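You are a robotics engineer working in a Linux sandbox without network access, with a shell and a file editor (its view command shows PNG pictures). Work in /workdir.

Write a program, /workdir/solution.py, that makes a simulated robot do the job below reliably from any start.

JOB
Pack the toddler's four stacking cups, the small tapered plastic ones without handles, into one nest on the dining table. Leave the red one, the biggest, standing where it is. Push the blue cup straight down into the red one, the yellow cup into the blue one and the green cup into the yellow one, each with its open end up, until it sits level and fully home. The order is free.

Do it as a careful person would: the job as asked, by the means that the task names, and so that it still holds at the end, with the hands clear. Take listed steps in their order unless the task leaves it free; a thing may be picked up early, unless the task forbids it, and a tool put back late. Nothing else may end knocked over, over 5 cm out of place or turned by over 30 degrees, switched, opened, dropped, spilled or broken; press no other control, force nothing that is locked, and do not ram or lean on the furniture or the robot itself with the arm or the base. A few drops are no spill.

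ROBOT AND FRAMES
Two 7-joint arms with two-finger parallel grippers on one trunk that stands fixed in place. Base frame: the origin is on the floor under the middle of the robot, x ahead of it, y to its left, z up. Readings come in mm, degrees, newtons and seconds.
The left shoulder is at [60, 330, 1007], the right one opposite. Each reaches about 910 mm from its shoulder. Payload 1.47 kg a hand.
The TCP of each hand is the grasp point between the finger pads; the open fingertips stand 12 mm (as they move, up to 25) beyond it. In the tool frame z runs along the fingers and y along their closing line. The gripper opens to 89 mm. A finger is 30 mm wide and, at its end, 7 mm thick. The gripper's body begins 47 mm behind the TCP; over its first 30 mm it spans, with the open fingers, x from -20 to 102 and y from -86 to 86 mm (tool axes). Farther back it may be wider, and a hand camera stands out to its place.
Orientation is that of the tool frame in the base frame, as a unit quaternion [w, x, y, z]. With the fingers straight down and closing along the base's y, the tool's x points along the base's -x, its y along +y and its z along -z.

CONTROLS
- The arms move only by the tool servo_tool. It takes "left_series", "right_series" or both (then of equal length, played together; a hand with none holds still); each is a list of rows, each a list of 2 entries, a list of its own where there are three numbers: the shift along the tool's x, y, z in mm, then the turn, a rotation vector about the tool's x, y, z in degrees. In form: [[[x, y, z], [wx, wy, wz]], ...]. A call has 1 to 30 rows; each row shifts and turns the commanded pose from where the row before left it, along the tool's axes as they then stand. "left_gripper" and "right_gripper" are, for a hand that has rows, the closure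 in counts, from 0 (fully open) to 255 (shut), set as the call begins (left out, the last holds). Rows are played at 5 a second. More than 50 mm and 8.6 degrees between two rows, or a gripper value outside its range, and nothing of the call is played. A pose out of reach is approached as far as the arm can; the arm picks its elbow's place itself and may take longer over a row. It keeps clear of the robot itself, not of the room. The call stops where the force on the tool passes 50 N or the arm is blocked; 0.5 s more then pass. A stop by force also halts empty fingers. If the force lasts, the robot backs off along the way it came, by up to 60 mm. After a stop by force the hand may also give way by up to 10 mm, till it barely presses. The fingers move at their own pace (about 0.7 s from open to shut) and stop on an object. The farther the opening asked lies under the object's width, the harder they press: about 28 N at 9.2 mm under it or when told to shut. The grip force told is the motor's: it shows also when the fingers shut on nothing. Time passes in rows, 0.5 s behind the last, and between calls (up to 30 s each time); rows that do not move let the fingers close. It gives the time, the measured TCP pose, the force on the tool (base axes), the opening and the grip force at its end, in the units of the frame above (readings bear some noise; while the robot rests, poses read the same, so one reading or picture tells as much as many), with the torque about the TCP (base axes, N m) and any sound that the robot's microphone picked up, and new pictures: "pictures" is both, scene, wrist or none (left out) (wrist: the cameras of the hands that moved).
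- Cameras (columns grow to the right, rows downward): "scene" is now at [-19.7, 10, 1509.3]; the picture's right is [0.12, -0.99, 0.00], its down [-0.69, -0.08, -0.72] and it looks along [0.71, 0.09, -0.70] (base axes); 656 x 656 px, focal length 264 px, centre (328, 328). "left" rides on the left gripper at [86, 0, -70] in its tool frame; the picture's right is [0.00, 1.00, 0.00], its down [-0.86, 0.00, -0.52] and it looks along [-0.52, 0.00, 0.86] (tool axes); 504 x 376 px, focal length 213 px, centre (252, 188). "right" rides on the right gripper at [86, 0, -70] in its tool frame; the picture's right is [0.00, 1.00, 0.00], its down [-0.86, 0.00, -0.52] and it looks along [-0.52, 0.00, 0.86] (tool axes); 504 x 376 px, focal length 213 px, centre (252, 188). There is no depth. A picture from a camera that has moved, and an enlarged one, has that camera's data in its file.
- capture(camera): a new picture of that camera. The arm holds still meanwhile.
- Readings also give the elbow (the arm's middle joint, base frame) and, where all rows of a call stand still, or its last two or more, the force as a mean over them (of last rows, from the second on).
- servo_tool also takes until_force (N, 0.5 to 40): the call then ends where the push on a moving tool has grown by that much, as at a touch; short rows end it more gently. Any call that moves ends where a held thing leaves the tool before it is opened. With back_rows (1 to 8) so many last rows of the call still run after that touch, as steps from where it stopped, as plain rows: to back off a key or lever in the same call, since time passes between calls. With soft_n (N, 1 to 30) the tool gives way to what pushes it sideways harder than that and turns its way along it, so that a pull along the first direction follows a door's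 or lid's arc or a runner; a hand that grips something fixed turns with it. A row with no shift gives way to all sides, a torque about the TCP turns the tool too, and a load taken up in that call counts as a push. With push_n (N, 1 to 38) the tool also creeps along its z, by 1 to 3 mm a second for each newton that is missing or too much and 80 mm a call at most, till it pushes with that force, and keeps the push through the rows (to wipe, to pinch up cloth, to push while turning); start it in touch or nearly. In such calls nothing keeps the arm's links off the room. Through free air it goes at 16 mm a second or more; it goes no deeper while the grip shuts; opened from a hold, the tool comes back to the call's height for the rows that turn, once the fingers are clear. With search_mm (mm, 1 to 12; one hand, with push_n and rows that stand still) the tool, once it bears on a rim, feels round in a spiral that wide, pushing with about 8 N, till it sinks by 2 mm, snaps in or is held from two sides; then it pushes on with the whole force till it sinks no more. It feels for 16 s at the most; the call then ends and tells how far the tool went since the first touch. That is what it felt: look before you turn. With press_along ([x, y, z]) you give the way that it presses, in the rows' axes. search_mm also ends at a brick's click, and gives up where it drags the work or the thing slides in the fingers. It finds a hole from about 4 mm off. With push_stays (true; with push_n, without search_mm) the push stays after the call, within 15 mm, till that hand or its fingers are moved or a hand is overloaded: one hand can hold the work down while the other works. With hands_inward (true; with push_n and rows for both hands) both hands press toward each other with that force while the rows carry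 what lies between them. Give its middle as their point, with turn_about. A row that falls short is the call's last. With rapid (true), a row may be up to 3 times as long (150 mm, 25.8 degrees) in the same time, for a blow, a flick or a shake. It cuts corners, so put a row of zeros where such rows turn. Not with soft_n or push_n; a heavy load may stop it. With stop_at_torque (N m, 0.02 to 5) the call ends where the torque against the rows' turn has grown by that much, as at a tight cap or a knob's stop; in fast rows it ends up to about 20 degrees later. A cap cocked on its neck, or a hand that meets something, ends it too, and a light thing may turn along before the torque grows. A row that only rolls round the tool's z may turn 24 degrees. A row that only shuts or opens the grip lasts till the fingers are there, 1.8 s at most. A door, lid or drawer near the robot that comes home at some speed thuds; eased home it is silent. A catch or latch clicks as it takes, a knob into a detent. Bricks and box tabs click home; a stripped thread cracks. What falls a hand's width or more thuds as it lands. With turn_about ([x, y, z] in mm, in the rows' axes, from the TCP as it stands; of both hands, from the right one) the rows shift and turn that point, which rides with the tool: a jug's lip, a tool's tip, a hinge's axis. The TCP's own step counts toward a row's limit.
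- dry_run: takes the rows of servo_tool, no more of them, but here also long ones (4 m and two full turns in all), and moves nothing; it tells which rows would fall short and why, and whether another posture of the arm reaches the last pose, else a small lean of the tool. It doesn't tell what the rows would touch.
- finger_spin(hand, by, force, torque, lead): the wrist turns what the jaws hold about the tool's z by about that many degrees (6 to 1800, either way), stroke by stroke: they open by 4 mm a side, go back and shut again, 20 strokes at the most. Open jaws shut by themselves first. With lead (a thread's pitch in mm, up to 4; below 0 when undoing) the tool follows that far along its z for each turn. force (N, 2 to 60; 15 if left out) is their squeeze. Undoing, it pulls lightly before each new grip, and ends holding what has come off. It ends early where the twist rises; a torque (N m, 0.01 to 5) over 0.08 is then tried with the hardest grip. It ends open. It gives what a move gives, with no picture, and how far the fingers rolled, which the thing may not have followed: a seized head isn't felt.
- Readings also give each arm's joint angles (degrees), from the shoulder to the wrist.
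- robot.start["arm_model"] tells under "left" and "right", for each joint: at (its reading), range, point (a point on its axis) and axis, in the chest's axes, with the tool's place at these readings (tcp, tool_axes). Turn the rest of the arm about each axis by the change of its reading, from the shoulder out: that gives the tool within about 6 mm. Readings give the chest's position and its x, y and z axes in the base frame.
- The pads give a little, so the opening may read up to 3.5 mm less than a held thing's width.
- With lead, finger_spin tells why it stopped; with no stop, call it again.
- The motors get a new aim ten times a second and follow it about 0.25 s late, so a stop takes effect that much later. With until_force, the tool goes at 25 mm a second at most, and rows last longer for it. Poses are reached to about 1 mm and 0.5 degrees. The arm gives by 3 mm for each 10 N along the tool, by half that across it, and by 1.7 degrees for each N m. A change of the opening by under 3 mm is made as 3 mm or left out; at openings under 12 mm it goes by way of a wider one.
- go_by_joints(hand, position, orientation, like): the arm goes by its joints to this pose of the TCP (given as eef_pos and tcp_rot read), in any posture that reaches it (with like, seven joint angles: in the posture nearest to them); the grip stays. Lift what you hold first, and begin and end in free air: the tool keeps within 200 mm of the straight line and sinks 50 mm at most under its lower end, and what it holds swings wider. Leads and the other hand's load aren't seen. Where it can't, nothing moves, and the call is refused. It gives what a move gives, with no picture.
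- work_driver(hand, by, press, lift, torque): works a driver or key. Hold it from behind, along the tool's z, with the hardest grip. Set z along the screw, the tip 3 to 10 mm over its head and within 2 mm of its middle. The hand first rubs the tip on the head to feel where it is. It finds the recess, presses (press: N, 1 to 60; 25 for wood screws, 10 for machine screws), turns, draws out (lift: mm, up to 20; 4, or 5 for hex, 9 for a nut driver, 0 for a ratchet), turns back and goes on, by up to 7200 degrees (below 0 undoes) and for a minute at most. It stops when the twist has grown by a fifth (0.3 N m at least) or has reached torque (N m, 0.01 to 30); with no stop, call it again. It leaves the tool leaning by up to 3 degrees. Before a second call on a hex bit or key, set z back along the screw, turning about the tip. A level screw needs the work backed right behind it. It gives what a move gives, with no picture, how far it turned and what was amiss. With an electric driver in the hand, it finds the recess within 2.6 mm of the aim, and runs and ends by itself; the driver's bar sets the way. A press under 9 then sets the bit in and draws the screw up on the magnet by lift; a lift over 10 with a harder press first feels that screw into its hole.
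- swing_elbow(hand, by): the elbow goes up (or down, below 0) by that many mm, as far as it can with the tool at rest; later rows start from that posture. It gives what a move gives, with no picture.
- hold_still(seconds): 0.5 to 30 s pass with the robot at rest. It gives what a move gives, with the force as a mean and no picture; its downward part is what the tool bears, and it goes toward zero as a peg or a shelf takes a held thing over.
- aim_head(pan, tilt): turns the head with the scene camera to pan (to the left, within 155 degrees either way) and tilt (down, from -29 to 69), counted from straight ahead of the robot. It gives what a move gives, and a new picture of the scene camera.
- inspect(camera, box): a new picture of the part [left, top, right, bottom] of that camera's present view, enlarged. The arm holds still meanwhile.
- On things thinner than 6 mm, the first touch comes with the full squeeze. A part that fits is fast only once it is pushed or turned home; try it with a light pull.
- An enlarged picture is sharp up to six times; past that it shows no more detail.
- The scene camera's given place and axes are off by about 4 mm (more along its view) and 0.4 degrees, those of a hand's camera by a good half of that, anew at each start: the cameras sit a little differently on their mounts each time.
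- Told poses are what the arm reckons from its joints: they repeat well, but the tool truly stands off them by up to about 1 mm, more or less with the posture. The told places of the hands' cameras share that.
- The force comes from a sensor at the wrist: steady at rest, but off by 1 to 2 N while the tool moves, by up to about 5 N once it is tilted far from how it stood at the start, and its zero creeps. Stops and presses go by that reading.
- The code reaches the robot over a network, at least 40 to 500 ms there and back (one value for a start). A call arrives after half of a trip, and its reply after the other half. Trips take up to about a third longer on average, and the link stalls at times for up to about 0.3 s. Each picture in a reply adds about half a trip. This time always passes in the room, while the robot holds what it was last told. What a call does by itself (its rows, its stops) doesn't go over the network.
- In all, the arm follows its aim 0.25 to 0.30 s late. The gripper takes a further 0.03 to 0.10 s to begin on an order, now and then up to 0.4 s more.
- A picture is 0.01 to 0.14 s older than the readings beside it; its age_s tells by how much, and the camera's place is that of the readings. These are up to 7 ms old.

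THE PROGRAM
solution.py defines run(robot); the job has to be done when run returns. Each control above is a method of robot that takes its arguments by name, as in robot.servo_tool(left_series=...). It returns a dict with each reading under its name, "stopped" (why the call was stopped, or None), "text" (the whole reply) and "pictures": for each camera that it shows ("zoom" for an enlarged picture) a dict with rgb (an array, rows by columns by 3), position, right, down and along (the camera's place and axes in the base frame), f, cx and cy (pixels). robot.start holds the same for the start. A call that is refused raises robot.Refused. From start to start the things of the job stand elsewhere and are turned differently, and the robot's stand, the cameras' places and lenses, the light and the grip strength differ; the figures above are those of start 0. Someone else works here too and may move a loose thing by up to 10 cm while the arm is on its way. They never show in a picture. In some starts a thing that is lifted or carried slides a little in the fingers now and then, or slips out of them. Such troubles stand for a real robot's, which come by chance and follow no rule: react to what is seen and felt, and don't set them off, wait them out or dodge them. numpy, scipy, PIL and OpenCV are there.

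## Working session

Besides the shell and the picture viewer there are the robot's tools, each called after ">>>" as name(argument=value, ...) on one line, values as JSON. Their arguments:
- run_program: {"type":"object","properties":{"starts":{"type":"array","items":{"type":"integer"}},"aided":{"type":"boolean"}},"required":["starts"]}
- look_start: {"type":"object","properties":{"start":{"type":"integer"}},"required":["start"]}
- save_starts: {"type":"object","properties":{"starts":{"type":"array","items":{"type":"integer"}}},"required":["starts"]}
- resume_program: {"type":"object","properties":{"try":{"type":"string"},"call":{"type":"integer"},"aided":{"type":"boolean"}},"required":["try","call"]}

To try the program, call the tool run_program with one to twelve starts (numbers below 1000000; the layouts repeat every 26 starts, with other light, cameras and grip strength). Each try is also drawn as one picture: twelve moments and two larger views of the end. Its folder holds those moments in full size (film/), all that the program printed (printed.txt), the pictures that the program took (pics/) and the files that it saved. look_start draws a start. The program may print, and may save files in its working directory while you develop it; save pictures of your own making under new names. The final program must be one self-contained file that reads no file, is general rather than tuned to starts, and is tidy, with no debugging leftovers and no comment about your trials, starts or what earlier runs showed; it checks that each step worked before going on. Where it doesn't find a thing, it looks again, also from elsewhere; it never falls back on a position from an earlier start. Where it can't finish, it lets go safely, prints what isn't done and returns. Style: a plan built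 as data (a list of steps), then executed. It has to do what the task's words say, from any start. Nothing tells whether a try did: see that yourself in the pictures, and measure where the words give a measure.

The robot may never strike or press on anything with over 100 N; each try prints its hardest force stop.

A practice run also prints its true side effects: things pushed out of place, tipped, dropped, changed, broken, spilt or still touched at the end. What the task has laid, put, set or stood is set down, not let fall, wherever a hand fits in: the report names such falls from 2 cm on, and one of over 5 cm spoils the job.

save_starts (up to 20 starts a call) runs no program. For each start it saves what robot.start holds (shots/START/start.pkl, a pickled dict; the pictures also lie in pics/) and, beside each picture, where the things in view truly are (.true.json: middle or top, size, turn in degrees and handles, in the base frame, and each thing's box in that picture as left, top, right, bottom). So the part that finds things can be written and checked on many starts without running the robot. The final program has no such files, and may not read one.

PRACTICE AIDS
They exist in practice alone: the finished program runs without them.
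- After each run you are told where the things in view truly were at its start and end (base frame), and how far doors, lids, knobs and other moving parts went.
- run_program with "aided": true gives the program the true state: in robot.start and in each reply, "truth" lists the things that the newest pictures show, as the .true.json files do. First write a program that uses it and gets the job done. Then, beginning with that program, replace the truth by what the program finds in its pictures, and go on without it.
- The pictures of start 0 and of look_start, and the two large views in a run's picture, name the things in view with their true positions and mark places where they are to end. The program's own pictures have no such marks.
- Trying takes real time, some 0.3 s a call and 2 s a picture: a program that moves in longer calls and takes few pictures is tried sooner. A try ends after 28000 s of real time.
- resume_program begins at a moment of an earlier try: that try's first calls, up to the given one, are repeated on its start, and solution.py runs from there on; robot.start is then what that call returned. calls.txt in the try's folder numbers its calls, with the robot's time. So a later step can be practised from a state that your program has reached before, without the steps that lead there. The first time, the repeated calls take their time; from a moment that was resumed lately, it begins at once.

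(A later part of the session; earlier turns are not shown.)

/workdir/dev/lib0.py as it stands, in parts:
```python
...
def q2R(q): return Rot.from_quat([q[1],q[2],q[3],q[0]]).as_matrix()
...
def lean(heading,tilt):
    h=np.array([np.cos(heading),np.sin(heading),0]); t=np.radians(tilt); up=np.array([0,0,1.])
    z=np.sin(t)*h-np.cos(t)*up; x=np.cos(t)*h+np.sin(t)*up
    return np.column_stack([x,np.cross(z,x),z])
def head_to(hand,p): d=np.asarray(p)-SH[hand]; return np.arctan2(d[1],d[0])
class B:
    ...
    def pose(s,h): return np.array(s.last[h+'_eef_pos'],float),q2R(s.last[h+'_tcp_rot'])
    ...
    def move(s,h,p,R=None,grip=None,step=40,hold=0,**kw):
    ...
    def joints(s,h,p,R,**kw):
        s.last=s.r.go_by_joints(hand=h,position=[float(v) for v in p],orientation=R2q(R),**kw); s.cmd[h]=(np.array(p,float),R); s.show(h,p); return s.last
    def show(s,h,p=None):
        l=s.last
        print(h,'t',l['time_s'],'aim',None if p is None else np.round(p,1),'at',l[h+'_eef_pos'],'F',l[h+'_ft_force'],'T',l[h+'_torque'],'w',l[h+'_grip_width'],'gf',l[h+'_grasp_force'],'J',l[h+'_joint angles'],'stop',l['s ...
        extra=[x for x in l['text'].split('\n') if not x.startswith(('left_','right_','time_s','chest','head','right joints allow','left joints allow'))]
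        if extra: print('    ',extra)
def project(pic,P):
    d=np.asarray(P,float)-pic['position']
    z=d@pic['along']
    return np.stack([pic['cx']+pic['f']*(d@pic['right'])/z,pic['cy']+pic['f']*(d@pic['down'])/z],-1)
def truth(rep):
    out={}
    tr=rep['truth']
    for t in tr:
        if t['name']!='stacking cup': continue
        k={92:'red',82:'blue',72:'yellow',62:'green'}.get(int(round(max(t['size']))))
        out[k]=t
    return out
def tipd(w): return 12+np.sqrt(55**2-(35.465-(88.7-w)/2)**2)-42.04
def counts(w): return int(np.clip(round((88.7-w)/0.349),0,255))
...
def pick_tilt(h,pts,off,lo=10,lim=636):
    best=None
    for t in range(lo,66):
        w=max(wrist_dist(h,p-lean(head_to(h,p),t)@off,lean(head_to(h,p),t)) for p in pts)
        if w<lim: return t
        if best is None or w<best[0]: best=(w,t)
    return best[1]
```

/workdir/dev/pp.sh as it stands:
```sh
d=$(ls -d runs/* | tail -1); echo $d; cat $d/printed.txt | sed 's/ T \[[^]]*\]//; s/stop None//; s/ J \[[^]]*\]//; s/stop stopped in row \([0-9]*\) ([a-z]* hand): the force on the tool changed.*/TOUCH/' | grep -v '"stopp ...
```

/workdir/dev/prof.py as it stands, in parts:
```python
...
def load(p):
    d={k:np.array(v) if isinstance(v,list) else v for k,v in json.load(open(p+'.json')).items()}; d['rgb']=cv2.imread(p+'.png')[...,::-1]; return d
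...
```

>>> run_program(starts=[9], aided=true)

```text
start 9: the program ran to its end; ended at 391 s after 288 calls; force stops 0; side effects: toycup was pushed out of place; toycup was not pressed home; picture: runs/010_start9/film.png
truly, at the start (base frame, mm): stacking cup middle [762.0, -39.0, 775.0], turned -19.0 degrees; stacking cup middle [616.0, 155.0, 778.0], turned -82.0 degrees; stacking cup middle [762.0, 226.0, 772.0], turned -127.0 degrees; stacking cup middle [552.0, -22.0, 769.0], turned -94.0 degrees
truly, at the end (base frame, mm): stacking cup middle [567.0, 170.0, 784.0], turned -37.0 degrees; stacking cup middle [567.0, 170.0, 778.0], turned -116.0 degrees; stacking cup middle [567.0, 170.0, 787.0], turned -136.0 degrees; stacking cup middle [567.0, 170.0, 788.0], turned -82.0 degrees
truly, parts that move: lunch box lid turns from 0 (shut) to 130 (open) degrees: -0 at the start, -0 to -0 on the way, -0 at the end
anded pose now lies on the row's line, as far along as the tool got"]
left t 277.8 aim [573.9 158.7 833.5] at [573.6, 158.7, 833.5] F [-0.1, 0.2, 0.2] T [-0.05, -0.02, -0.01] w 68.1 gf 0.0 J [13.5, 17.9, 5.1, 120.8, -3.0, 31.5, 2.1] stop None
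left t 278.9 aim [573.9 158.7 902.5] at [573.3, 159.7, 903.3] F [-0.5, 0.7, 0.4] T [-0.11, -0.08, -0.02] w 68.1 gf 0.1 J [12.9, 10.9, 5.7, 117.5, -1.7, 41.7, 1.1] stop None
left t 280.8 aim [571.  160.  876.8] at [570.2, 160.6, 876.7] F [-0.2, 0.2, 0.0] T [-0.04, -0.04, 0.01] w 20.4 gf 0.1 J [13.2, 18.2, 5.6, 109.2, -2.0, 52.4, 1.3] stop None
green rel 43.0 mod 20.5 h 6.0 [571.0, 160.0, 792.0] [771.0, 813.0] tilt 3 outer [571.0, 161.0, 787.0] -130.0
green rel 48.0 mod 3.0 h 7.0 [572.0, 162.0, 791.0] [772.0, 811.0] tilt 2 outer [572.0, 162.0, 787.0] -130.0
green rel 51.0 mod 6.0 h 7.0 [572.0, 163.0, 791.0] [772.0, 810.0] tilt 0 outer [572.0, 163.0, 787.0] -130.0
green rel 56.0 mod 11.0 h 5.0 [572.0, 163.0, 788.0] [770.0, 807.0] tilt 0 outer [572.0, 163.0, 787.0] -131.0
green rel 55.0 mod 10.0 h 4.0 [572.0, 163.0, 788.0] [769.0, 807.0] tilt 0 outer [572.0, 163.0, 787.0] -131.0
green rel 55.0 mod 10.0 h 4.0 [571.0, 164.0, 788.0] [769.0, 807.0] tilt 0 outer [571.0, 164.0, 786.0] -131.0
green rel 55.0 mod 10.0 h 4.0 [571.0, 165.0, 788.0] [769.0, 807.0] tilt 0 outer [571.0, 165.0, 787.0] -132.0
green rel 54.0 mod 9.0 h 4.0 [571.0, 166.0, 788.0] [769.0, 807.0] tilt 0 outer [571.0, 166.0, 787.0] -132.0
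green rel 55.0 mod 10.0 h 4.0 [571.0, 167.0, 788.0] [769.0, 807.0] tilt 0 outer [571.0, 167.0, 787.0] -133.0
green rel 55.0 mod 10.0 h 4.0 [570.0, 168.0, 788.0] [769.0, 807.0] tilt 0 outer [570.0, 168.0, 787.0] -134.0
green rel 55.0 mod 10.0 h 4.0 [569.0, 169.0, 788.0] [769.0, 807.0] tilt 0 outer [569.0, 169.0, 787.0] -135.0
green rel 55.0 mod 10.0 h 4.0 [569.0, 169.0, 788.0] [769.0, 807.0] tilt 0 outer [569.0, 169.0, 787.0] -135.0
green rel 55.0 mod 10.0 h 4.0 [569.0, 169.0, 788.0] [769.0, 807.0] tilt 0 outer [569.0, 169.0, 787.0] -135.0
green rel 55.0 mod 10.0 h 4.0 [569.0, 169.0, 788.0] [769.0, 807.0] tilt 0 outer [569.0, 169.0, 787.0] -135.0
green rel 55.0 mod 10.0 h 4.0 [569.0, 169.0, 788.0] [769.0, 807.0] tilt 0 outer [569.0, 169.0, 787.0] -136.0
green rel 55.0 mod 10.0 h 4.0 [568.0, 169.0, 788.0] [769.0, 807.0] tilt 0 outer [568.0, 169.0, 787.0] -136.0
left t 390.4 aim [568.  169.  922.8] at [566.9, 170.4, 921.3] F [-0.7, 0.1, -0.4] T [-0.01, -0.1, 0.0] w 20.4 gf 0.1 J [11.9, 14.0, 6.0, 107.3, -1.5, 58.6, 0.2] stop None
```

```bash
cd /workdir; sh dev/pp.sh | grep -v '^left t'
```

```text
runs/010_start9
tilt 23
blue rel 75.0 mod 7.5 h 13.0 [617.0, 155.0, 788.0] [763.0, 813.0] tilt 0 outer [616.0, 155.0, 778.0] -82.0
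blue rel 79.0 mod 11.5 h 9.0 [615.0, 156.0, 784.0] [759.0, 808.0] tilt 0 outer [615.0, 156.0, 778.0] -81.0
blue rel 80.0 mod 12.5 h 9.0 [613.0, 156.0, 784.0] [759.0, 808.0] tilt 0 outer [613.0, 156.0, 778.0] -82.0
blue rel 80.0 mod 12.5 h 9.0 [611.0, 157.0, 784.0] [759.0, 808.0] tilt 0 outer [611.0, 157.0, 778.0] -82.0
blue rel 80.0 mod 12.5 h 9.0 [608.0, 158.0, 784.0] [759.0, 808.0] tilt 0 outer [608.0, 158.0, 778.0] -85.0
blue rel 80.0 mod 12.5 h 9.0 [605.0, 159.0, 784.0] [759.0, 808.0] tilt 0 outer [605.0, 159.0, 778.0] -88.0
blue rel 80.0 mod 12.5 h 9.0 [602.0, 160.0, 784.0] [759.0, 808.0] tilt 0 outer [602.0, 160.0, 778.0] -91.0
blue rel 80.0 mod 12.5 h 9.0 [600.0, 161.0, 784.0] [759.0, 808.0] tilt 0 outer [600.0, 161.0, 778.0] -94.0
blue rel 80.0 mod 12.5 h 9.0 [597.0, 161.0, 784.0] [759.0, 808.0] tilt 0 outer [597.0, 161.0, 778.0] -95.0
blue rel 80.0 mod 12.5 h 9.0 [593.0, 162.0, 784.0] [759.0, 808.0] tilt 0 outer [593.0, 162.0, 778.0] -96.0
blue rel 80.0 mod 12.5 h 9.0 [589.0, 163.0, 784.0] [759.0, 808.0] tilt 0 outer [589.0, 163.0, 778.0] -98.0
blue rel 80.0 mod 12.5 h 9.0 [587.0, 164.0, 784.0] [759.0, 808.0] tilt 0 outer [587.0, 164.0, 778.0] -98.0
blue rel 80.0 mod 12.5 h 9.0 [585.0, 165.0, 784.0] [759.0, 808.0] tilt 0 outer [585.0, 165.0, 778.0] -99.0
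blue rel 80.0 mod 12.5 h 9.0 [583.0, 165.0, 784.0] [759.0, 808.0] tilt 0 outer [583.0, 165.0, 778.0] -99.0
blue rel 79.0 mod 11.5 h 9.0 [581.0, 166.0, 784.0] [759.0, 808.0] tilt 0 outer [581.0, 166.0, 778.0] -98.0
blue rel 80.0 mod 12.5 h 9.0 [579.0, 167.0, 784.0] [759.0, 808.0] tilt 0 outer [579.0, 167.0, 778.0] -99.0
tilt 10
yellow rel 251.0 mod 3.5 h 12.0 [575.0, 168.0, 793.0] [771.0, 816.0] tilt 0 outer [575.0, 168.0, 784.0] -20.0
yellow rel 254.0 mod 6.5 h 11.0 [575.0, 168.0, 792.0] [770.0, 814.0] tilt 0 outer [575.0, 168.0, 784.0] -20.0
yellow rel 260.0 mod 12.5 h 6.0 [575.0, 168.0, 787.0] [765.0, 809.0] tilt 0 outer [575.0, 168.0, 784.0] -21.0
yellow rel 260.0 mod 12.5 h 6.0 [574.0, 168.0, 787.0] [765.0, 809.0] tilt 0 outer [574.0, 168.0, 784.0] -22.0
yellow rel 260.0 mod 12.5 h 6.0 [573.0, 168.0, 787.0] [765.0, 809.0] tilt 0 outer [573.0, 168.0, 784.0] -24.0
yellow rel 260.0 mod 12.5 h 6.0 [573.0, 167.0, 787.0] [765.0, 809.0] tilt 0 outer [573.0, 167.0, 784.0] -25.0
yellow rel 260.0 mod 12.5 h 6.0 [573.0, 166.0, 787.0] [765.0, 809.0] tilt 0 outer [573.0, 166.0, 784.0] -26.0
yellow rel 260.0 mod 12.5 h 6.0 [573.0, 165.0, 787.0] [765.0, 809.0] tilt 0 outer [573.0, 165.0, 784.0] -26.0
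yellow rel 260.0 mod 12.5 h 6.0 [573.0, 165.0, 787.0] [765.0, 809.0] tilt 0 outer [573.0, 165.0, 784.0] -27.0
yellow rel 260.0 mod 12.5 h 6.0 [573.0, 165.0, 787.0] [765.0, 809.0] tilt 0 outer [573.0, 165.0, 784.0] -28.0
yellow rel 260.0 mod 12.5 h 6.0 [573.0, 165.0, 787.0] [765.0, 809.0] tilt 0 outer [573.0, 165.0, 784.0] -29.0
yellow rel 260.0 mod 12.5 h 6.0 [573.0, 164.0, 787.0] [765.0, 809.0] tilt 0 outer [573.0, 164.0, 784.0] -29.0
yellow rel 260.0 mod 12.5 h 6.0 [572.0, 164.0, 787.0] [765.0, 809.0] tilt 0 outer [572.0, 164.0, 784.0] -30.0
yellow rel 260.0 mod 12.5 h 6.0 [572.0, 163.0, 787.0] [765.0, 809.0] tilt 0 outer [572.0, 163.0, 784.0] -30.0
yellow rel 260.0 mod 12.5 h 6.0 [572.0, 162.0, 787.0] [765.0, 809.0] tilt 0 outer [572.0, 162.0, 784.0] -30.0
yellow rel 260.0 mod 12.5 h 6.0 [572.0, 161.0, 787.0] [765.0, 809.0] tilt 0 outer [572.0, 161.0, 784.0] -30.0
tilt 10
green rel 43.0 mod 20.5 h 6.0 [571.0, 160.0, 792.0] [771.0, 813.0] tilt 3 outer [571.0, 161.0, 787.0] -130.0
green rel 48.0 mod 3.0 h 7.0 [572.0, 162.0, 791.0] [772.0, 811.0] tilt 2 outer [572.0, 162.0, 787.0] -130.0
green rel 51.0 mod 6.0 h 7.0 [572.0, 163.0, 791.0] [772.0, 810.0] tilt 0 outer [572.0, 163.0, 787.0] -130.0
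green rel 56.0 mod 11.0 h 5.0 [572.0, 163.0, 788.0] [770.0, 807.0] tilt 0 outer [572.0, 163.0, 787.0] -131.0
green rel 55.0 mod 10.0 h 4.0 [572.0, 163.0, 788.0] [769.0, 807.0] tilt 0 outer [572.0, 163.0, 787.0] -131.0
green rel 55.0 mod 10.0 h 4.0 [571.0, 164.0, 788.0] [769.0, 807.0] tilt 0 outer [571.0, 164.0, 786.0] -131.0
green rel 55.0 mod 10.0 h 4.0 [571.0, 165.0, 788.0] [769.0, 807.0] tilt 0 outer [571.0, 165.0, 787.0] -132.0
green rel 54.0 mod 9.0 h 4.0 [571.0, 166.0, 788.0] [769.0, 807.0] tilt 0 outer [571.0, 166.0, 787.0] -132.0
green rel 55.0 mod 10.0 h 4.0 [571.0, 167.0, 788.0] [769.0, 807.0] tilt 0 outer [571.0, 167.0, 787.0] -133.0
green rel 55.0 mod 10.0 h 4.0 [570.0, 168.0, 788.0] [769.0, 807.0] tilt 0 outer [570.0, 168.0, 787.0] -134.0
green rel 55.0 mod 10.0 h 4.0 [569.0, 169.0, 788.0] [769.0, 807.0] tilt 0 outer [569.0, 169.0, 787.0] -135.0
green rel 55.0 mod 10.0 h 4.0 [569.0, 169.0, 788.0] [769.0, 807.0] tilt 0 outer [569.0, 169.0, 787.0] -135.0
green rel 55.0 mod 10.0 h 4.0 [569.0, 169.0, 788.0] [769.0, 807.0] tilt 0 outer [569.0, 169.0, 787.0] -135.0
green rel 55.0 mod 10.0 h 4.0 [569.0, 169.0, 788.0] [769.0, 807.0] tilt 0 outer [569.0, 169.0, 787.0] -135.0
green rel 55.0 mod 10.0 h 4.0 [569.0, 169.0, 788.0] [769.0, 807.0] tilt 0 outer [569.0, 169.0, 787.0] -136.0
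green rel 55.0 mod 10.0 h 4.0 [568.0, 169.0, 788.0] [769.0, 807.0] tilt 0 outer [568.0, 169.0, 787.0] -136.0
```

```bash
cd /workdir; printf 'def run(robot):\n    robot.hold_still(seconds=1)\n' > solution.py; grep -n capture runs/010_start9/calls.txt
```

```text
13:13 22.6 s capture
96:96 132.3 s capture
109:109 153.7 s capture
192:192 260.2 s capture
205:205 279.1 s capture
288:288 390.6 s capture
```

>>> resume_program(try="003_start0", call=22)

```text
start 0: the program ran to its end; ended at 39 s after 1 calls; force stops 0; side effects: none; picture: runs/011_start0/film.png
truly, at the start (base frame, mm): stacking cup middle [603.0, -15.0, 775.0], turned -28.0 degrees; stacking cup middle [784.0, -85.0, 778.0], turned -2.0 degrees; stacking cup middle [886.0, 173.0, 772.0], turned 150.0 degrees; stacking cup middle [734.0, 30.0, 769.0], turned -2.0 degrees
truly, at the end (base frame, mm): stacking cup middle [784.0, -85.0, 784.0], turned -37.0 degrees; stacking cup middle [784.0, -85.0, 778.0], turned -2.0 degrees; stacking cup middle [886.0, 173.0, 772.0], turned 150.0 degrees; stacking cup middle [734.0, 30.0, 769.0], turned -2.0 degrees; mug middle [962.0, -204.0, 798.0], turned -50.0 degrees; salt shaker middle [1100.0, 50.0, 794.0], turned -90.0 degrees; empty seltzer can middle [1100.0, -250.0, 811.0], turned -90.0 degrees; pepper mill middle [1200.0, 20.0, 840.0], turned -90.0 degrees
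```

>>> resume_program(try="007_start0", call=13)

```text
start 0: the program ran to its end; ended at 27 s after 1 calls; force stops 0; side effects: none; picture: runs/012_start0/film.png
truly, at the start (base frame, mm): stacking cup middle [603.0, -15.0, 775.0], turned -28.0 degrees; stacking cup middle [784.0, -85.0, 778.0], turned -2.0 degrees; stacking cup middle [886.0, 173.0, 772.0], turned 150.0 degrees; stacking cup middle [734.0, 30.0, 769.0], turned -2.0 degrees
truly, at the end (base frame, mm): stacking cup middle [604.0, -15.0, 775.0], turned -27.0 degrees; stacking cup middle [784.0, -85.0, 778.0], turned -2.0 degrees; stacking cup middle [604.0, -15.0, 784.0], turned 124.0 degrees; stacking cup middle [734.0, 30.0, 769.0], turned -2.0 degrees; mug middle [962.0, -204.0, 798.0], turned -50.0 degrees
```

>>> resume_program(try="007_start0", call=27)

```text
start 0: the program ran to its end; ended at 50 s after 1 calls; force stops 0; side effects: none; picture: runs/013_start0/film.png
truly, at the start (base frame, mm): stacking cup middle [603.0, -15.0, 775.0], turned -28.0 degrees; stacking cup middle [784.0, -85.0, 778.0], turned -2.0 degrees; stacking cup middle [886.0, 173.0, 772.0], turned 150.0 degrees; stacking cup middle [734.0, 30.0, 769.0], turned -2.0 degrees
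truly, at the end (base frame, mm): stacking cup middle [603.0, -14.0, 775.0], turned -25.0 degrees; stacking cup middle [784.0, -85.0, 778.0], turned -2.0 degrees; stacking cup middle [603.0, -14.0, 782.0], turned 124.0 degrees; stacking cup middle [734.0, 30.0, 769.0], turned -2.0 degrees
```

>>> resume_program(try="010_start9", call=96)

```text
start 9: the program ran to its end; ended at 134 s after 1 calls; force stops 0; side effects: none; picture: runs/014_start9/film.png
truly, at the start (base frame, mm): stacking cup middle [762.0, -39.0, 775.0], turned -19.0 degrees; stacking cup middle [616.0, 155.0, 778.0], turned -82.0 degrees; stacking cup middle [762.0, 226.0, 772.0], turned -127.0 degrees; stacking cup middle [552.0, -22.0, 769.0], turned -94.0 degrees
truly, at the end (base frame, mm): stacking cup middle [575.0, 168.0, 784.0], turned -20.0 degrees; stacking cup middle [575.0, 168.0, 778.0], turned -100.0 degrees; stacking cup middle [762.0, 226.0, 772.0], turned -127.0 degrees; stacking cup middle [552.0, -22.0, 769.0], turned -94.0 degrees
truly, parts that move: lunch box lid turns from 0 (shut) to 130 (open) degrees: -0 at the start, -0 to -0 on the way, -0 at the end
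```

>>> resume_program(try="010_start9", call=192)

```text
start 9: the program ran to its end; ended at 263 s after 1 calls; force stops 0; side effects: none; picture: runs/015_start9/film.png
truly, at the start (base frame, mm): stacking cup middle [762.0, -39.0, 775.0], turned -19.0 degrees; stacking cup middle [616.0, 155.0, 778.0], turned -82.0 degrees; stacking cup middle [762.0, 226.0, 772.0], turned -127.0 degrees; stacking cup middle [552.0, -22.0, 769.0], turned -94.0 degrees
truly, at the end (base frame, mm): stacking cup middle [571.0, 161.0, 784.0], turned -28.0 degrees; stacking cup middle [571.0, 161.0, 778.0], turned -108.0 degrees; stacking cup middle [571.0, 161.0, 787.0], turned -128.0 degrees; stacking cup middle [552.0, -22.0, 769.0], turned -94.0 degrees
truly, parts that move: lunch box lid turns from 0 (shut) to 130 (open) degrees: -0 at the start, -0 to -0 on the way, -0 at the end
```

>>> resume_program(try="010_start9", call=288)

```text
start 9: the program ran to its end; ended at 404 s after 1 calls; force stops 0; side effects: toycup was pushed out of place; picture: runs/016_start9/film.png
truly, at the start (base frame, mm): stacking cup middle [762.0, -39.0, 775.0], turned -19.0 degrees; stacking cup middle [616.0, 155.0, 778.0], turned -82.0 degrees; stacking cup middle [762.0, 226.0, 772.0], turned -127.0 degrees; stacking cup middle [552.0, -22.0, 769.0], turned -94.0 degrees
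truly, at the end (base frame, mm): stacking cup middle [567.0, 169.0, 784.0], turned -18.0 degrees; stacking cup middle [567.0, 169.0, 778.0], turned -98.0 degrees; stacking cup middle [567.0, 169.0, 786.0], turned -118.0 degrees; stacking cup middle [567.0, 169.0, 788.0], turned -63.0 degrees
```

```bash
cd /workdir; cat > dev/e7.py <<'E'
D={'red':92,'blue':82,'yellow':72,'green':62}
def nest(robot,b,h,T,k,o,want):
    c=np.array(T[k]['centre']); c[2]=T[k]['foot_top_z'][1]
    r=np.array(T[o]['centre']); r[2]=T[o]['foot_top_z'][1]
    off=np.array([-4,0,tipd(D[k])-8])
    tilt=pick_tilt(h,[c,c+[0,0,80],r,r+[0,0,80]],off); print('tilt',tilt)
    hd=head_to(h,c); R=lean(hd,tilt); p=c-R@off
    b.joints(h,p+[0,0,120],R)
    for i in range(2):
        b.move(h,p+[0,0,40],R,grip=0,pictures='wrist')
        T.update(truth(b.last)); c[:2]=T[k]['centre'][:2]; p=c-R@off
    b.move(h,p,R,step=10,until_force=6)
    b.move(h,p,R,grip=counts(D[k]-9),hold=4)
    b.move(h,p+[0,0,90],R)
    hd=head_to(h,r); R=lean(hd,tilt); p=r-R@off
    b.move(h,p+[0,0,80],R,pictures='wrist')
    T.update(truth(b.last)); r[:2]=T[o]['centre'][:2]
    da=(want-(T[k]['yaw']-T[o]['yaw'])+11.25)%22.5-11.25
    R=lean(hd+np.radians(da),tilt); p=r-R@off
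    b.move(h,p+[0,0,80],R)
    b.move(h,p+[0,0,25],R,step=15)
    b.move(h,p+[0,0,0],R,step=2,until_force=2)
    p,_=b.pose(h)
    b.move(h,p+[0,0,1],R,grip=counts(D[k]+6),hold=4)
    b.move(h,p+[0,0,70],R,pictures='wrist')
    T.update(truth(b.last)); state(T,k,o)
def state(T,k,o):
    print('STATE',k,'rel',(T[k]['yaw']-T[o]['yaw'])%360,'mod',(T[k]['yaw']-T[o]['yaw'])%22.5,'h',T[k]['foot_top_z'][0]-T[o]['foot_top_z'][0],T[k]['centre'],T[k]['foot_top_z'],'tilt',T[k]['tilt'],'outer',T[o]['centre'],T[o]['yaw'])
def push(robot,b,h,T,k,o,f):
    r=np.array(T[k]['centre']); r[2]=T[k]['foot_top_z'][1]
    R=lean(head_to(h,r),0); p=r-R@np.array([0,0,tipd(0)])
    b.move(h,p+[0,0,40],R,grip=255,hold=3)
    b.move(h,p+[0,0,-20],R,step=15)
    b.move(h,p+[0,0,-60],R,step=2,until_force=2)
    b.last=robot.servo_tool(**{h+'_series':[[[0,0,0],[0,0,0]]]*15},push_n=f); b.show(h)
    b.cmd[h]=b.pose(h)
    b.move(h,p+[0,0,60],R,pictures='wrist')
    T.update(truth(b.last)); state(T,k,o)
def run(robot):
    b=B(robot); h='left'
    T=truth(robot.start)
    for (k,o),want,f in zip((('blue','red'),('yellow','blue'),('green','yellow')),WANT,PUSH):
        nest(robot,b,h,T,k,o,want)
        if f: push(robot,b,h,T,k,o,f)
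E
(cat dev/lib0.py dev/e7.py; echo 'WANT=(11.25,11.25,11.25); PUSH=(0,0,0)') > solution.py
```

```text
(no output)
```

>>> run_program(starts=[9], aided=true)

```text
start 9: the program ran to its end; ended at 65 s after 36 calls; force stops 0; side effects: none; picture: runs/017_start9/film.png
truly, at the start (base frame, mm): stacking cup middle [762.0, -39.0, 775.0], turned -19.0 degrees; stacking cup middle [616.0, 155.0, 778.0], turned -82.0 degrees; stacking cup middle [762.0, 226.0, 772.0], turned -127.0 degrees; stacking cup middle [552.0, -22.0, 769.0], turned -94.0 degrees
truly, at the end (base frame, mm): stacking cup middle [616.0, 156.0, 787.0], turned 3.0 degrees; stacking cup middle [616.0, 156.0, 778.0], turned -82.0 degrees; stacking cup middle [615.0, 156.0, 791.0], turned -142.0 degrees; stacking cup middle [615.0, 156.0, 792.0], turned -87.0 degrees
truly, parts that move: lunch box lid turns from 0 (shut) to 130 (open) degrees: -0 at the start, -0 to -0 on the way, -0 at the end
tilt 10
left t 44.8 aim [553.5 -23.  920.8] at [554.6, -21.2, 920.4] F [0.0, 0.0, -0.1] T [0.0, -0.01, -0.01] w 78.4 gf 0.1 J [25.7, 21.6, 11.1, 99.9, -5.7, 48.9, 3.6] stop None
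left t 46.7 aim [553.5 -23.  840.8] at [553.5, -23.4, 840.9] F [0.1, 0.1, 0.1] T [-0.01, 0.0, -0.01] w 88.4 gf 0.1 J [26.6, 28.1, 10.0, 104.3, -7.8, 38.1, 5.4] stop None
left t 47.7 aim [553.5 -23.  840.8] at [553.6, -23.3, 840.9] F [0.1, 0.1, 0.1] T [-0.03, -0.01, -0.01] w 88.4 gf 0.0 J [26.6, 28.1, 10.0, 104.3, -7.8, 38.1, 5.4] stop None
left t 50.1 aim [553.5 -23.  800.8] at [553.3, -23.1, 800.7] F [0.1, 0.2, 0.1] T [-0.04, -0.01, 0.0] w 88.4 gf 0.0 J [27.2, 32.1, 9.2, 105.3, -8.9, 33.1, 6.2] stop None
left t 52.4 aim [553.5 -23.  800.8] at [553.4, -23.0, 801.0] F [0.1, 0.1, 0.3] T [-0.03, 0.0, 0.0] w 59.9 gf 26.6 J [27.1, 32.1, 9.2, 105.3, -8.9, 33.2, 6.2] stop None
left t 53.7 aim [553.5 -23.  890.8] at [553.4, -23.3, 891.1] F [0.2, 0.4, -0.5] T [-0.08, 0.0, -0.02] w 59.9 gf 26.6 J [26.0, 23.8, 11.0, 101.8, -6.5, 45.0, 4.5] stop None
left t 56.2 aim [616.7 155.5 905.8] at [616.9, 154.8, 905.9] F [0.1, 0.2, -0.2] T [-0.05, 0.0, -0.02] w 59.9 gf 27.5 J [13.6, 18.2, 4.2, 106.9, -1.8, 45.0, 0.9] stop None
left t 58.1 aim [616.6 155.2 905.8] at [617.1, 155.0, 905.8] F [0.1, 0.2, -0.2] T [-0.04, 0.01, -0.01] w 59.9 gf 26.7 J [11.4, 18.4, 6.0, 106.7, -0.4, 45.1, -9.8] stop None
left t 59.6 aim [616.6 155.2 850.8] at [616.5, 155.4, 850.7] F [0.0, 0.1, -0.1] T [-0.02, 0.0, -0.01] w 59.9 gf 27.1 J [11.6, 22.9, 5.8, 110.0, -1.0, 37.3, -9.6] stop None
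left t 62.3 aim [616.6 155.2 825.8] at [617.0, 155.4, 836.1] F [0.2, 0.2, 0.5] T [-0.04, 0.01, -0.02] w 59.9 gf 26.7 J [11.7, 24.5, 5.7, 110.3, -1.2, 35.4, -9.5] stop stopped in row 10 (left hand): the force on the tool changed by as much as was asked; the commanded pose now lies on the row's line, as far along as the tool got
     ["stopped in row 10 (left hand): the force on the tool changed by as much as was asked; the commanded pose now lies on the row's line, as far along as the tool got"]
left t 64.0 aim [617.  155.4 837.1] at [617.1, 155.4, 836.9] F [0.1, 0.4, 0.2] T [-0.06, 0.0, -0.02] w 68.8 gf 0.1 J [11.7, 24.4, 5.7, 110.3, -1.1, 35.5, -9.5] stop None
left t 65.3 aim [617.  155.4 906.1] at [616.4, 155.0, 906.6] F [0.1, 0.1, 0.5] T [-0.03, 0.0, -0.01] w 68.8 gf 0.0 J [11.3, 18.2, 6.2, 106.9, -0.4, 45.1, -9.8] stop None
STATE green rel 55.0 mod 10.0 h 5.0 [615.0, 156.0, 792.0] [773.0, 811.0] tilt 1 outer [615.0, 156.0, 791.0] -142.0
```

```bash
cd /workdir; sh dev/pp.sh | grep -v '^left t'; (cat dev/lib0.py dev/e7.py; echo 'WANT=(0,0,0); PUSH=(0,0,0)') > solution.py
```

```text
runs/017_start9
tilt 23
STATE blue rel 86.0 mod 18.5 h 11.0 [615.0, 156.0, 788.0] [761.0, 815.0] tilt 2 outer [616.0, 155.0, 778.0] -82.0
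tilt 10
STATE yellow rel 215.0 mod 12.5 h 6.0 [615.0, 156.0, 791.0] [768.0, 813.0] tilt 1 outer [616.0, 156.0, 787.0] 3.0
tilt 10
STATE green rel 55.0 mod 10.0 h 5.0 [615.0, 156.0, 792.0] [773.0, 811.0] tilt 1 outer [615.0, 156.0, 791.0] -142.0
```

>>> run_program(starts=[9], aided=true)

```text
start 9: the program ran to its end; ended at 65 s after 36 calls; force stops 0; side effects: none; picture: runs/018_start9/film.png
truly, at the start (base frame, mm): stacking cup middle [762.0, -39.0, 775.0], turned -19.0 degrees; stacking cup middle [616.0, 155.0, 778.0], turned -82.0 degrees; stacking cup middle [762.0, 226.0, 772.0], turned -127.0 degrees; stacking cup middle [552.0, -22.0, 769.0], turned -94.0 degrees
truly, at the end (base frame, mm): stacking cup middle [617.0, 154.0, 791.0], turned -14.0 degrees; stacking cup middle [617.0, 154.0, 778.0], turned -81.0 degrees; stacking cup middle [617.0, 154.0, 801.0], turned -123.0 degrees; stacking cup middle [617.0, 154.0, 805.0], turned -83.0 degrees
truly, parts that move: lunch box lid turns from 0 (shut) to 130 (open) degrees: -0 at the start, -0 to -0 on the way, -0 at the end
eft t 45.6 aim [553.5 -23.  920.8] at [554.6, -20.9, 920.6] F [0.0, 0.1, 0.2] T [-0.03, -0.02, -0.01] w 78.1 gf 0.1 J [25.2, 21.7, 11.6, 99.7, -5.5, 49.1, 3.2] stop None
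left t 47.5 aim [553.5 -23.  840.8] at [553.7, -23.2, 841.0] F [0.0, 0.2, 0.2] T [-0.04, -0.02, -0.01] w 88.8 gf 0.1 J [26.1, 28.2, 10.5, 104.1, -7.6, 38.4, 4.9] stop None
left t 48.5 aim [553.5 -23.  840.8] at [553.8, -23.2, 841.0] F [0.0, 0.1, 0.1] T [-0.03, -0.02, 0.0] w 88.8 gf 0.1 J [26.1, 28.2, 10.5, 104.1, -7.6, 38.4, 4.9] stop None
left t 50.9 aim [553.5 -23.  800.8] at [554.2, -23.3, 801.4] F [0.1, 0.3, 0.2] T [-0.06, -0.01, -0.01] w 88.8 gf 0.0 J [26.7, 32.2, 9.7, 105.0, -8.7, 33.5, 5.7] stop None
left t 53.0 aim [553.5 -23.  800.8] at [554.4, -23.1, 801.9] F [0.0, 0.2, 0.3] T [-0.06, -0.01, -0.01] w 59.9 gf 27.6 J [26.6, 32.2, 9.7, 105.0, -8.7, 33.5, 5.7] stop None
left t 54.3 aim [553.5 -23.  890.8] at [553.0, -23.0, 890.5] F [-0.1, 0.3, -0.6] T [-0.05, -0.05, -0.01] w 59.9 gf 27.0 J [25.5, 23.9, 11.4, 101.7, -6.3, 45.2, 4.1] stop None
left t 56.5 aim [618.7 154.5 916.8] at [619.3, 154.4, 917.1] F [0.3, 0.3, -0.1] T [-0.06, 0.04, -0.02] w 58.5 gf 17.1 J [13.5, 18.0, 4.4, 105.3, -2.0, 46.9, 1.4] stop None
left t 57.5 aim [618.7 154.5 916.8] at [619.2, 154.4, 917.9] F [0.2, 0.3, -0.1] T [-0.06, 0.01, -0.02] w 58.5 gf 17.1 J [13.9, 17.9, 4.0, 105.2, -2.2, 47.1, 3.5] stop None
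left t 59.0 aim [618.7 154.5 861.8] at [619.0, 154.1, 862.9] F [0.2, 0.3, -0.1] T [-0.06, 0.02, -0.03] w 58.5 gf 16.9 J [14.0, 22.2, 3.8, 108.7, -2.9, 39.3, 4.0] stop None
left t 61.8 aim [618.7 154.5 836.8] at [619.3, 154.1, 846.8] F [0.3, 0.5, 0.3] T [-0.03, -0.01, -0.02] w 58.5 gf 17.2 J [14.1, 23.8, 3.7, 109.2, -3.1, 37.2, 4.1] stop stopped in row 10 (left hand): the force on the tool changed by as much as was asked; the commanded pose now lies on the row's line, as far along as the tool got
     ["stopped in row 10 (left hand): the force on the tool changed by as much as was asked; the commanded pose now lies on the row's line, as far along as the tool got"]
left t 63.5 aim [619.3 154.1 847.8] at [619.3, 154.2, 847.7] F [0.1, 0.1, 0.0] T [-0.03, 0.0, -0.01] w 68.5 gf 0.1 J [14.1, 23.7, 3.7, 109.2, -3.1, 37.4, 4.1] stop None
left t 64.7 aim [619.3 154.1 916.8] at [618.7, 154.3, 917.6] F [0.2, 0.2, 0.4] T [-0.04, 0.02, -0.02] w 68.5 gf 0.1 J [13.6, 17.5, 4.3, 106.0, -2.1, 46.2, 3.4] stop None
STATE green rel 40.0 mod 17.5 h 6.0 [617.0, 154.0, 805.0] [785.0, 825.0] tilt 1 outer [617.0, 154.0, 801.0] -123.0
```

```bash
cd /workdir; sh dev/pp.sh | grep -v '^left t'
```

```text
runs/018_start9
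tilt 23
STATE blue rel 68.0 mod 0.5 h 16.0 [616.0, 155.0, 791.0] [766.0, 816.0] tilt 0 outer [616.0, 155.0, 778.0] -82.0
tilt 10
STATE yellow rel 250.0 mod 2.5 h 13.0 [617.0, 155.0, 801.0] [779.0, 824.0] tilt 1 outer [617.0, 155.0, 791.0] -14.0
tilt 10
STATE green rel 40.0 mod 17.5 h 6.0 [617.0, 154.0, 805.0] [785.0, 825.0] tilt 1 outer [617.0, 154.0, 801.0] -123.0
```

```bash
cd /workdir; cat > dev/fing0.py <<'E'
import pickle,numpy as np,cv2,sys
sys.path.insert(0,'dev')
from lib0 import *
tiles=[]
for i in range(6):
    s=pickle.load(open(f'shots/{i}/start.pkl','rb'))
    for h in ('left','right'):
        pic=s['pictures'][h]; p=np.array(s[h+'_eef_pos']); R=q2R(s[h+'_tcp_rot'])
        if i==0: print(R.T@(pic['position']-p),R.T@pic['along'])
        k=4; im=cv2.resize(pic['rgb'][200:320,110:394],None,fx=k,fy=k,interpolation=cv2.INTER_CUBIC)
        im=np.clip(255*(im/255.)**0.6,0,255).astype(np.uint8)
        for sg in (1,-1):
            P=np.array([[15,51.35,-12],[15,51.35,12],[15,44.35,12],[-15,44.35,12],[-15,44.35,-25]])*[1,sg,1]
            u=(project(pic,p+P@R.T)-[110,200])*k
            cv2.polylines(im,[u.astype(np.int32)],False,(0,255,0),1)
        tiles.append(np.hstack([im[:,:400],im[:,-400:]]))
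m=np.vstack([np.hstack(tiles[k:k+2]) for k in range(0,6,2)])
cv2.imwrite('dev/v.png',m[...,::-1])
E
python3 dev/fing0.py
```

```text
[ 8.58000000e+01 -5.97997402e-02 -7.01002598e+01] [-0.5164     -0.0009126   0.85629989]
[ 85.85862968  -0.84137032 -70.77031726] [-0.51608797  0.00161203  0.85653238]
```

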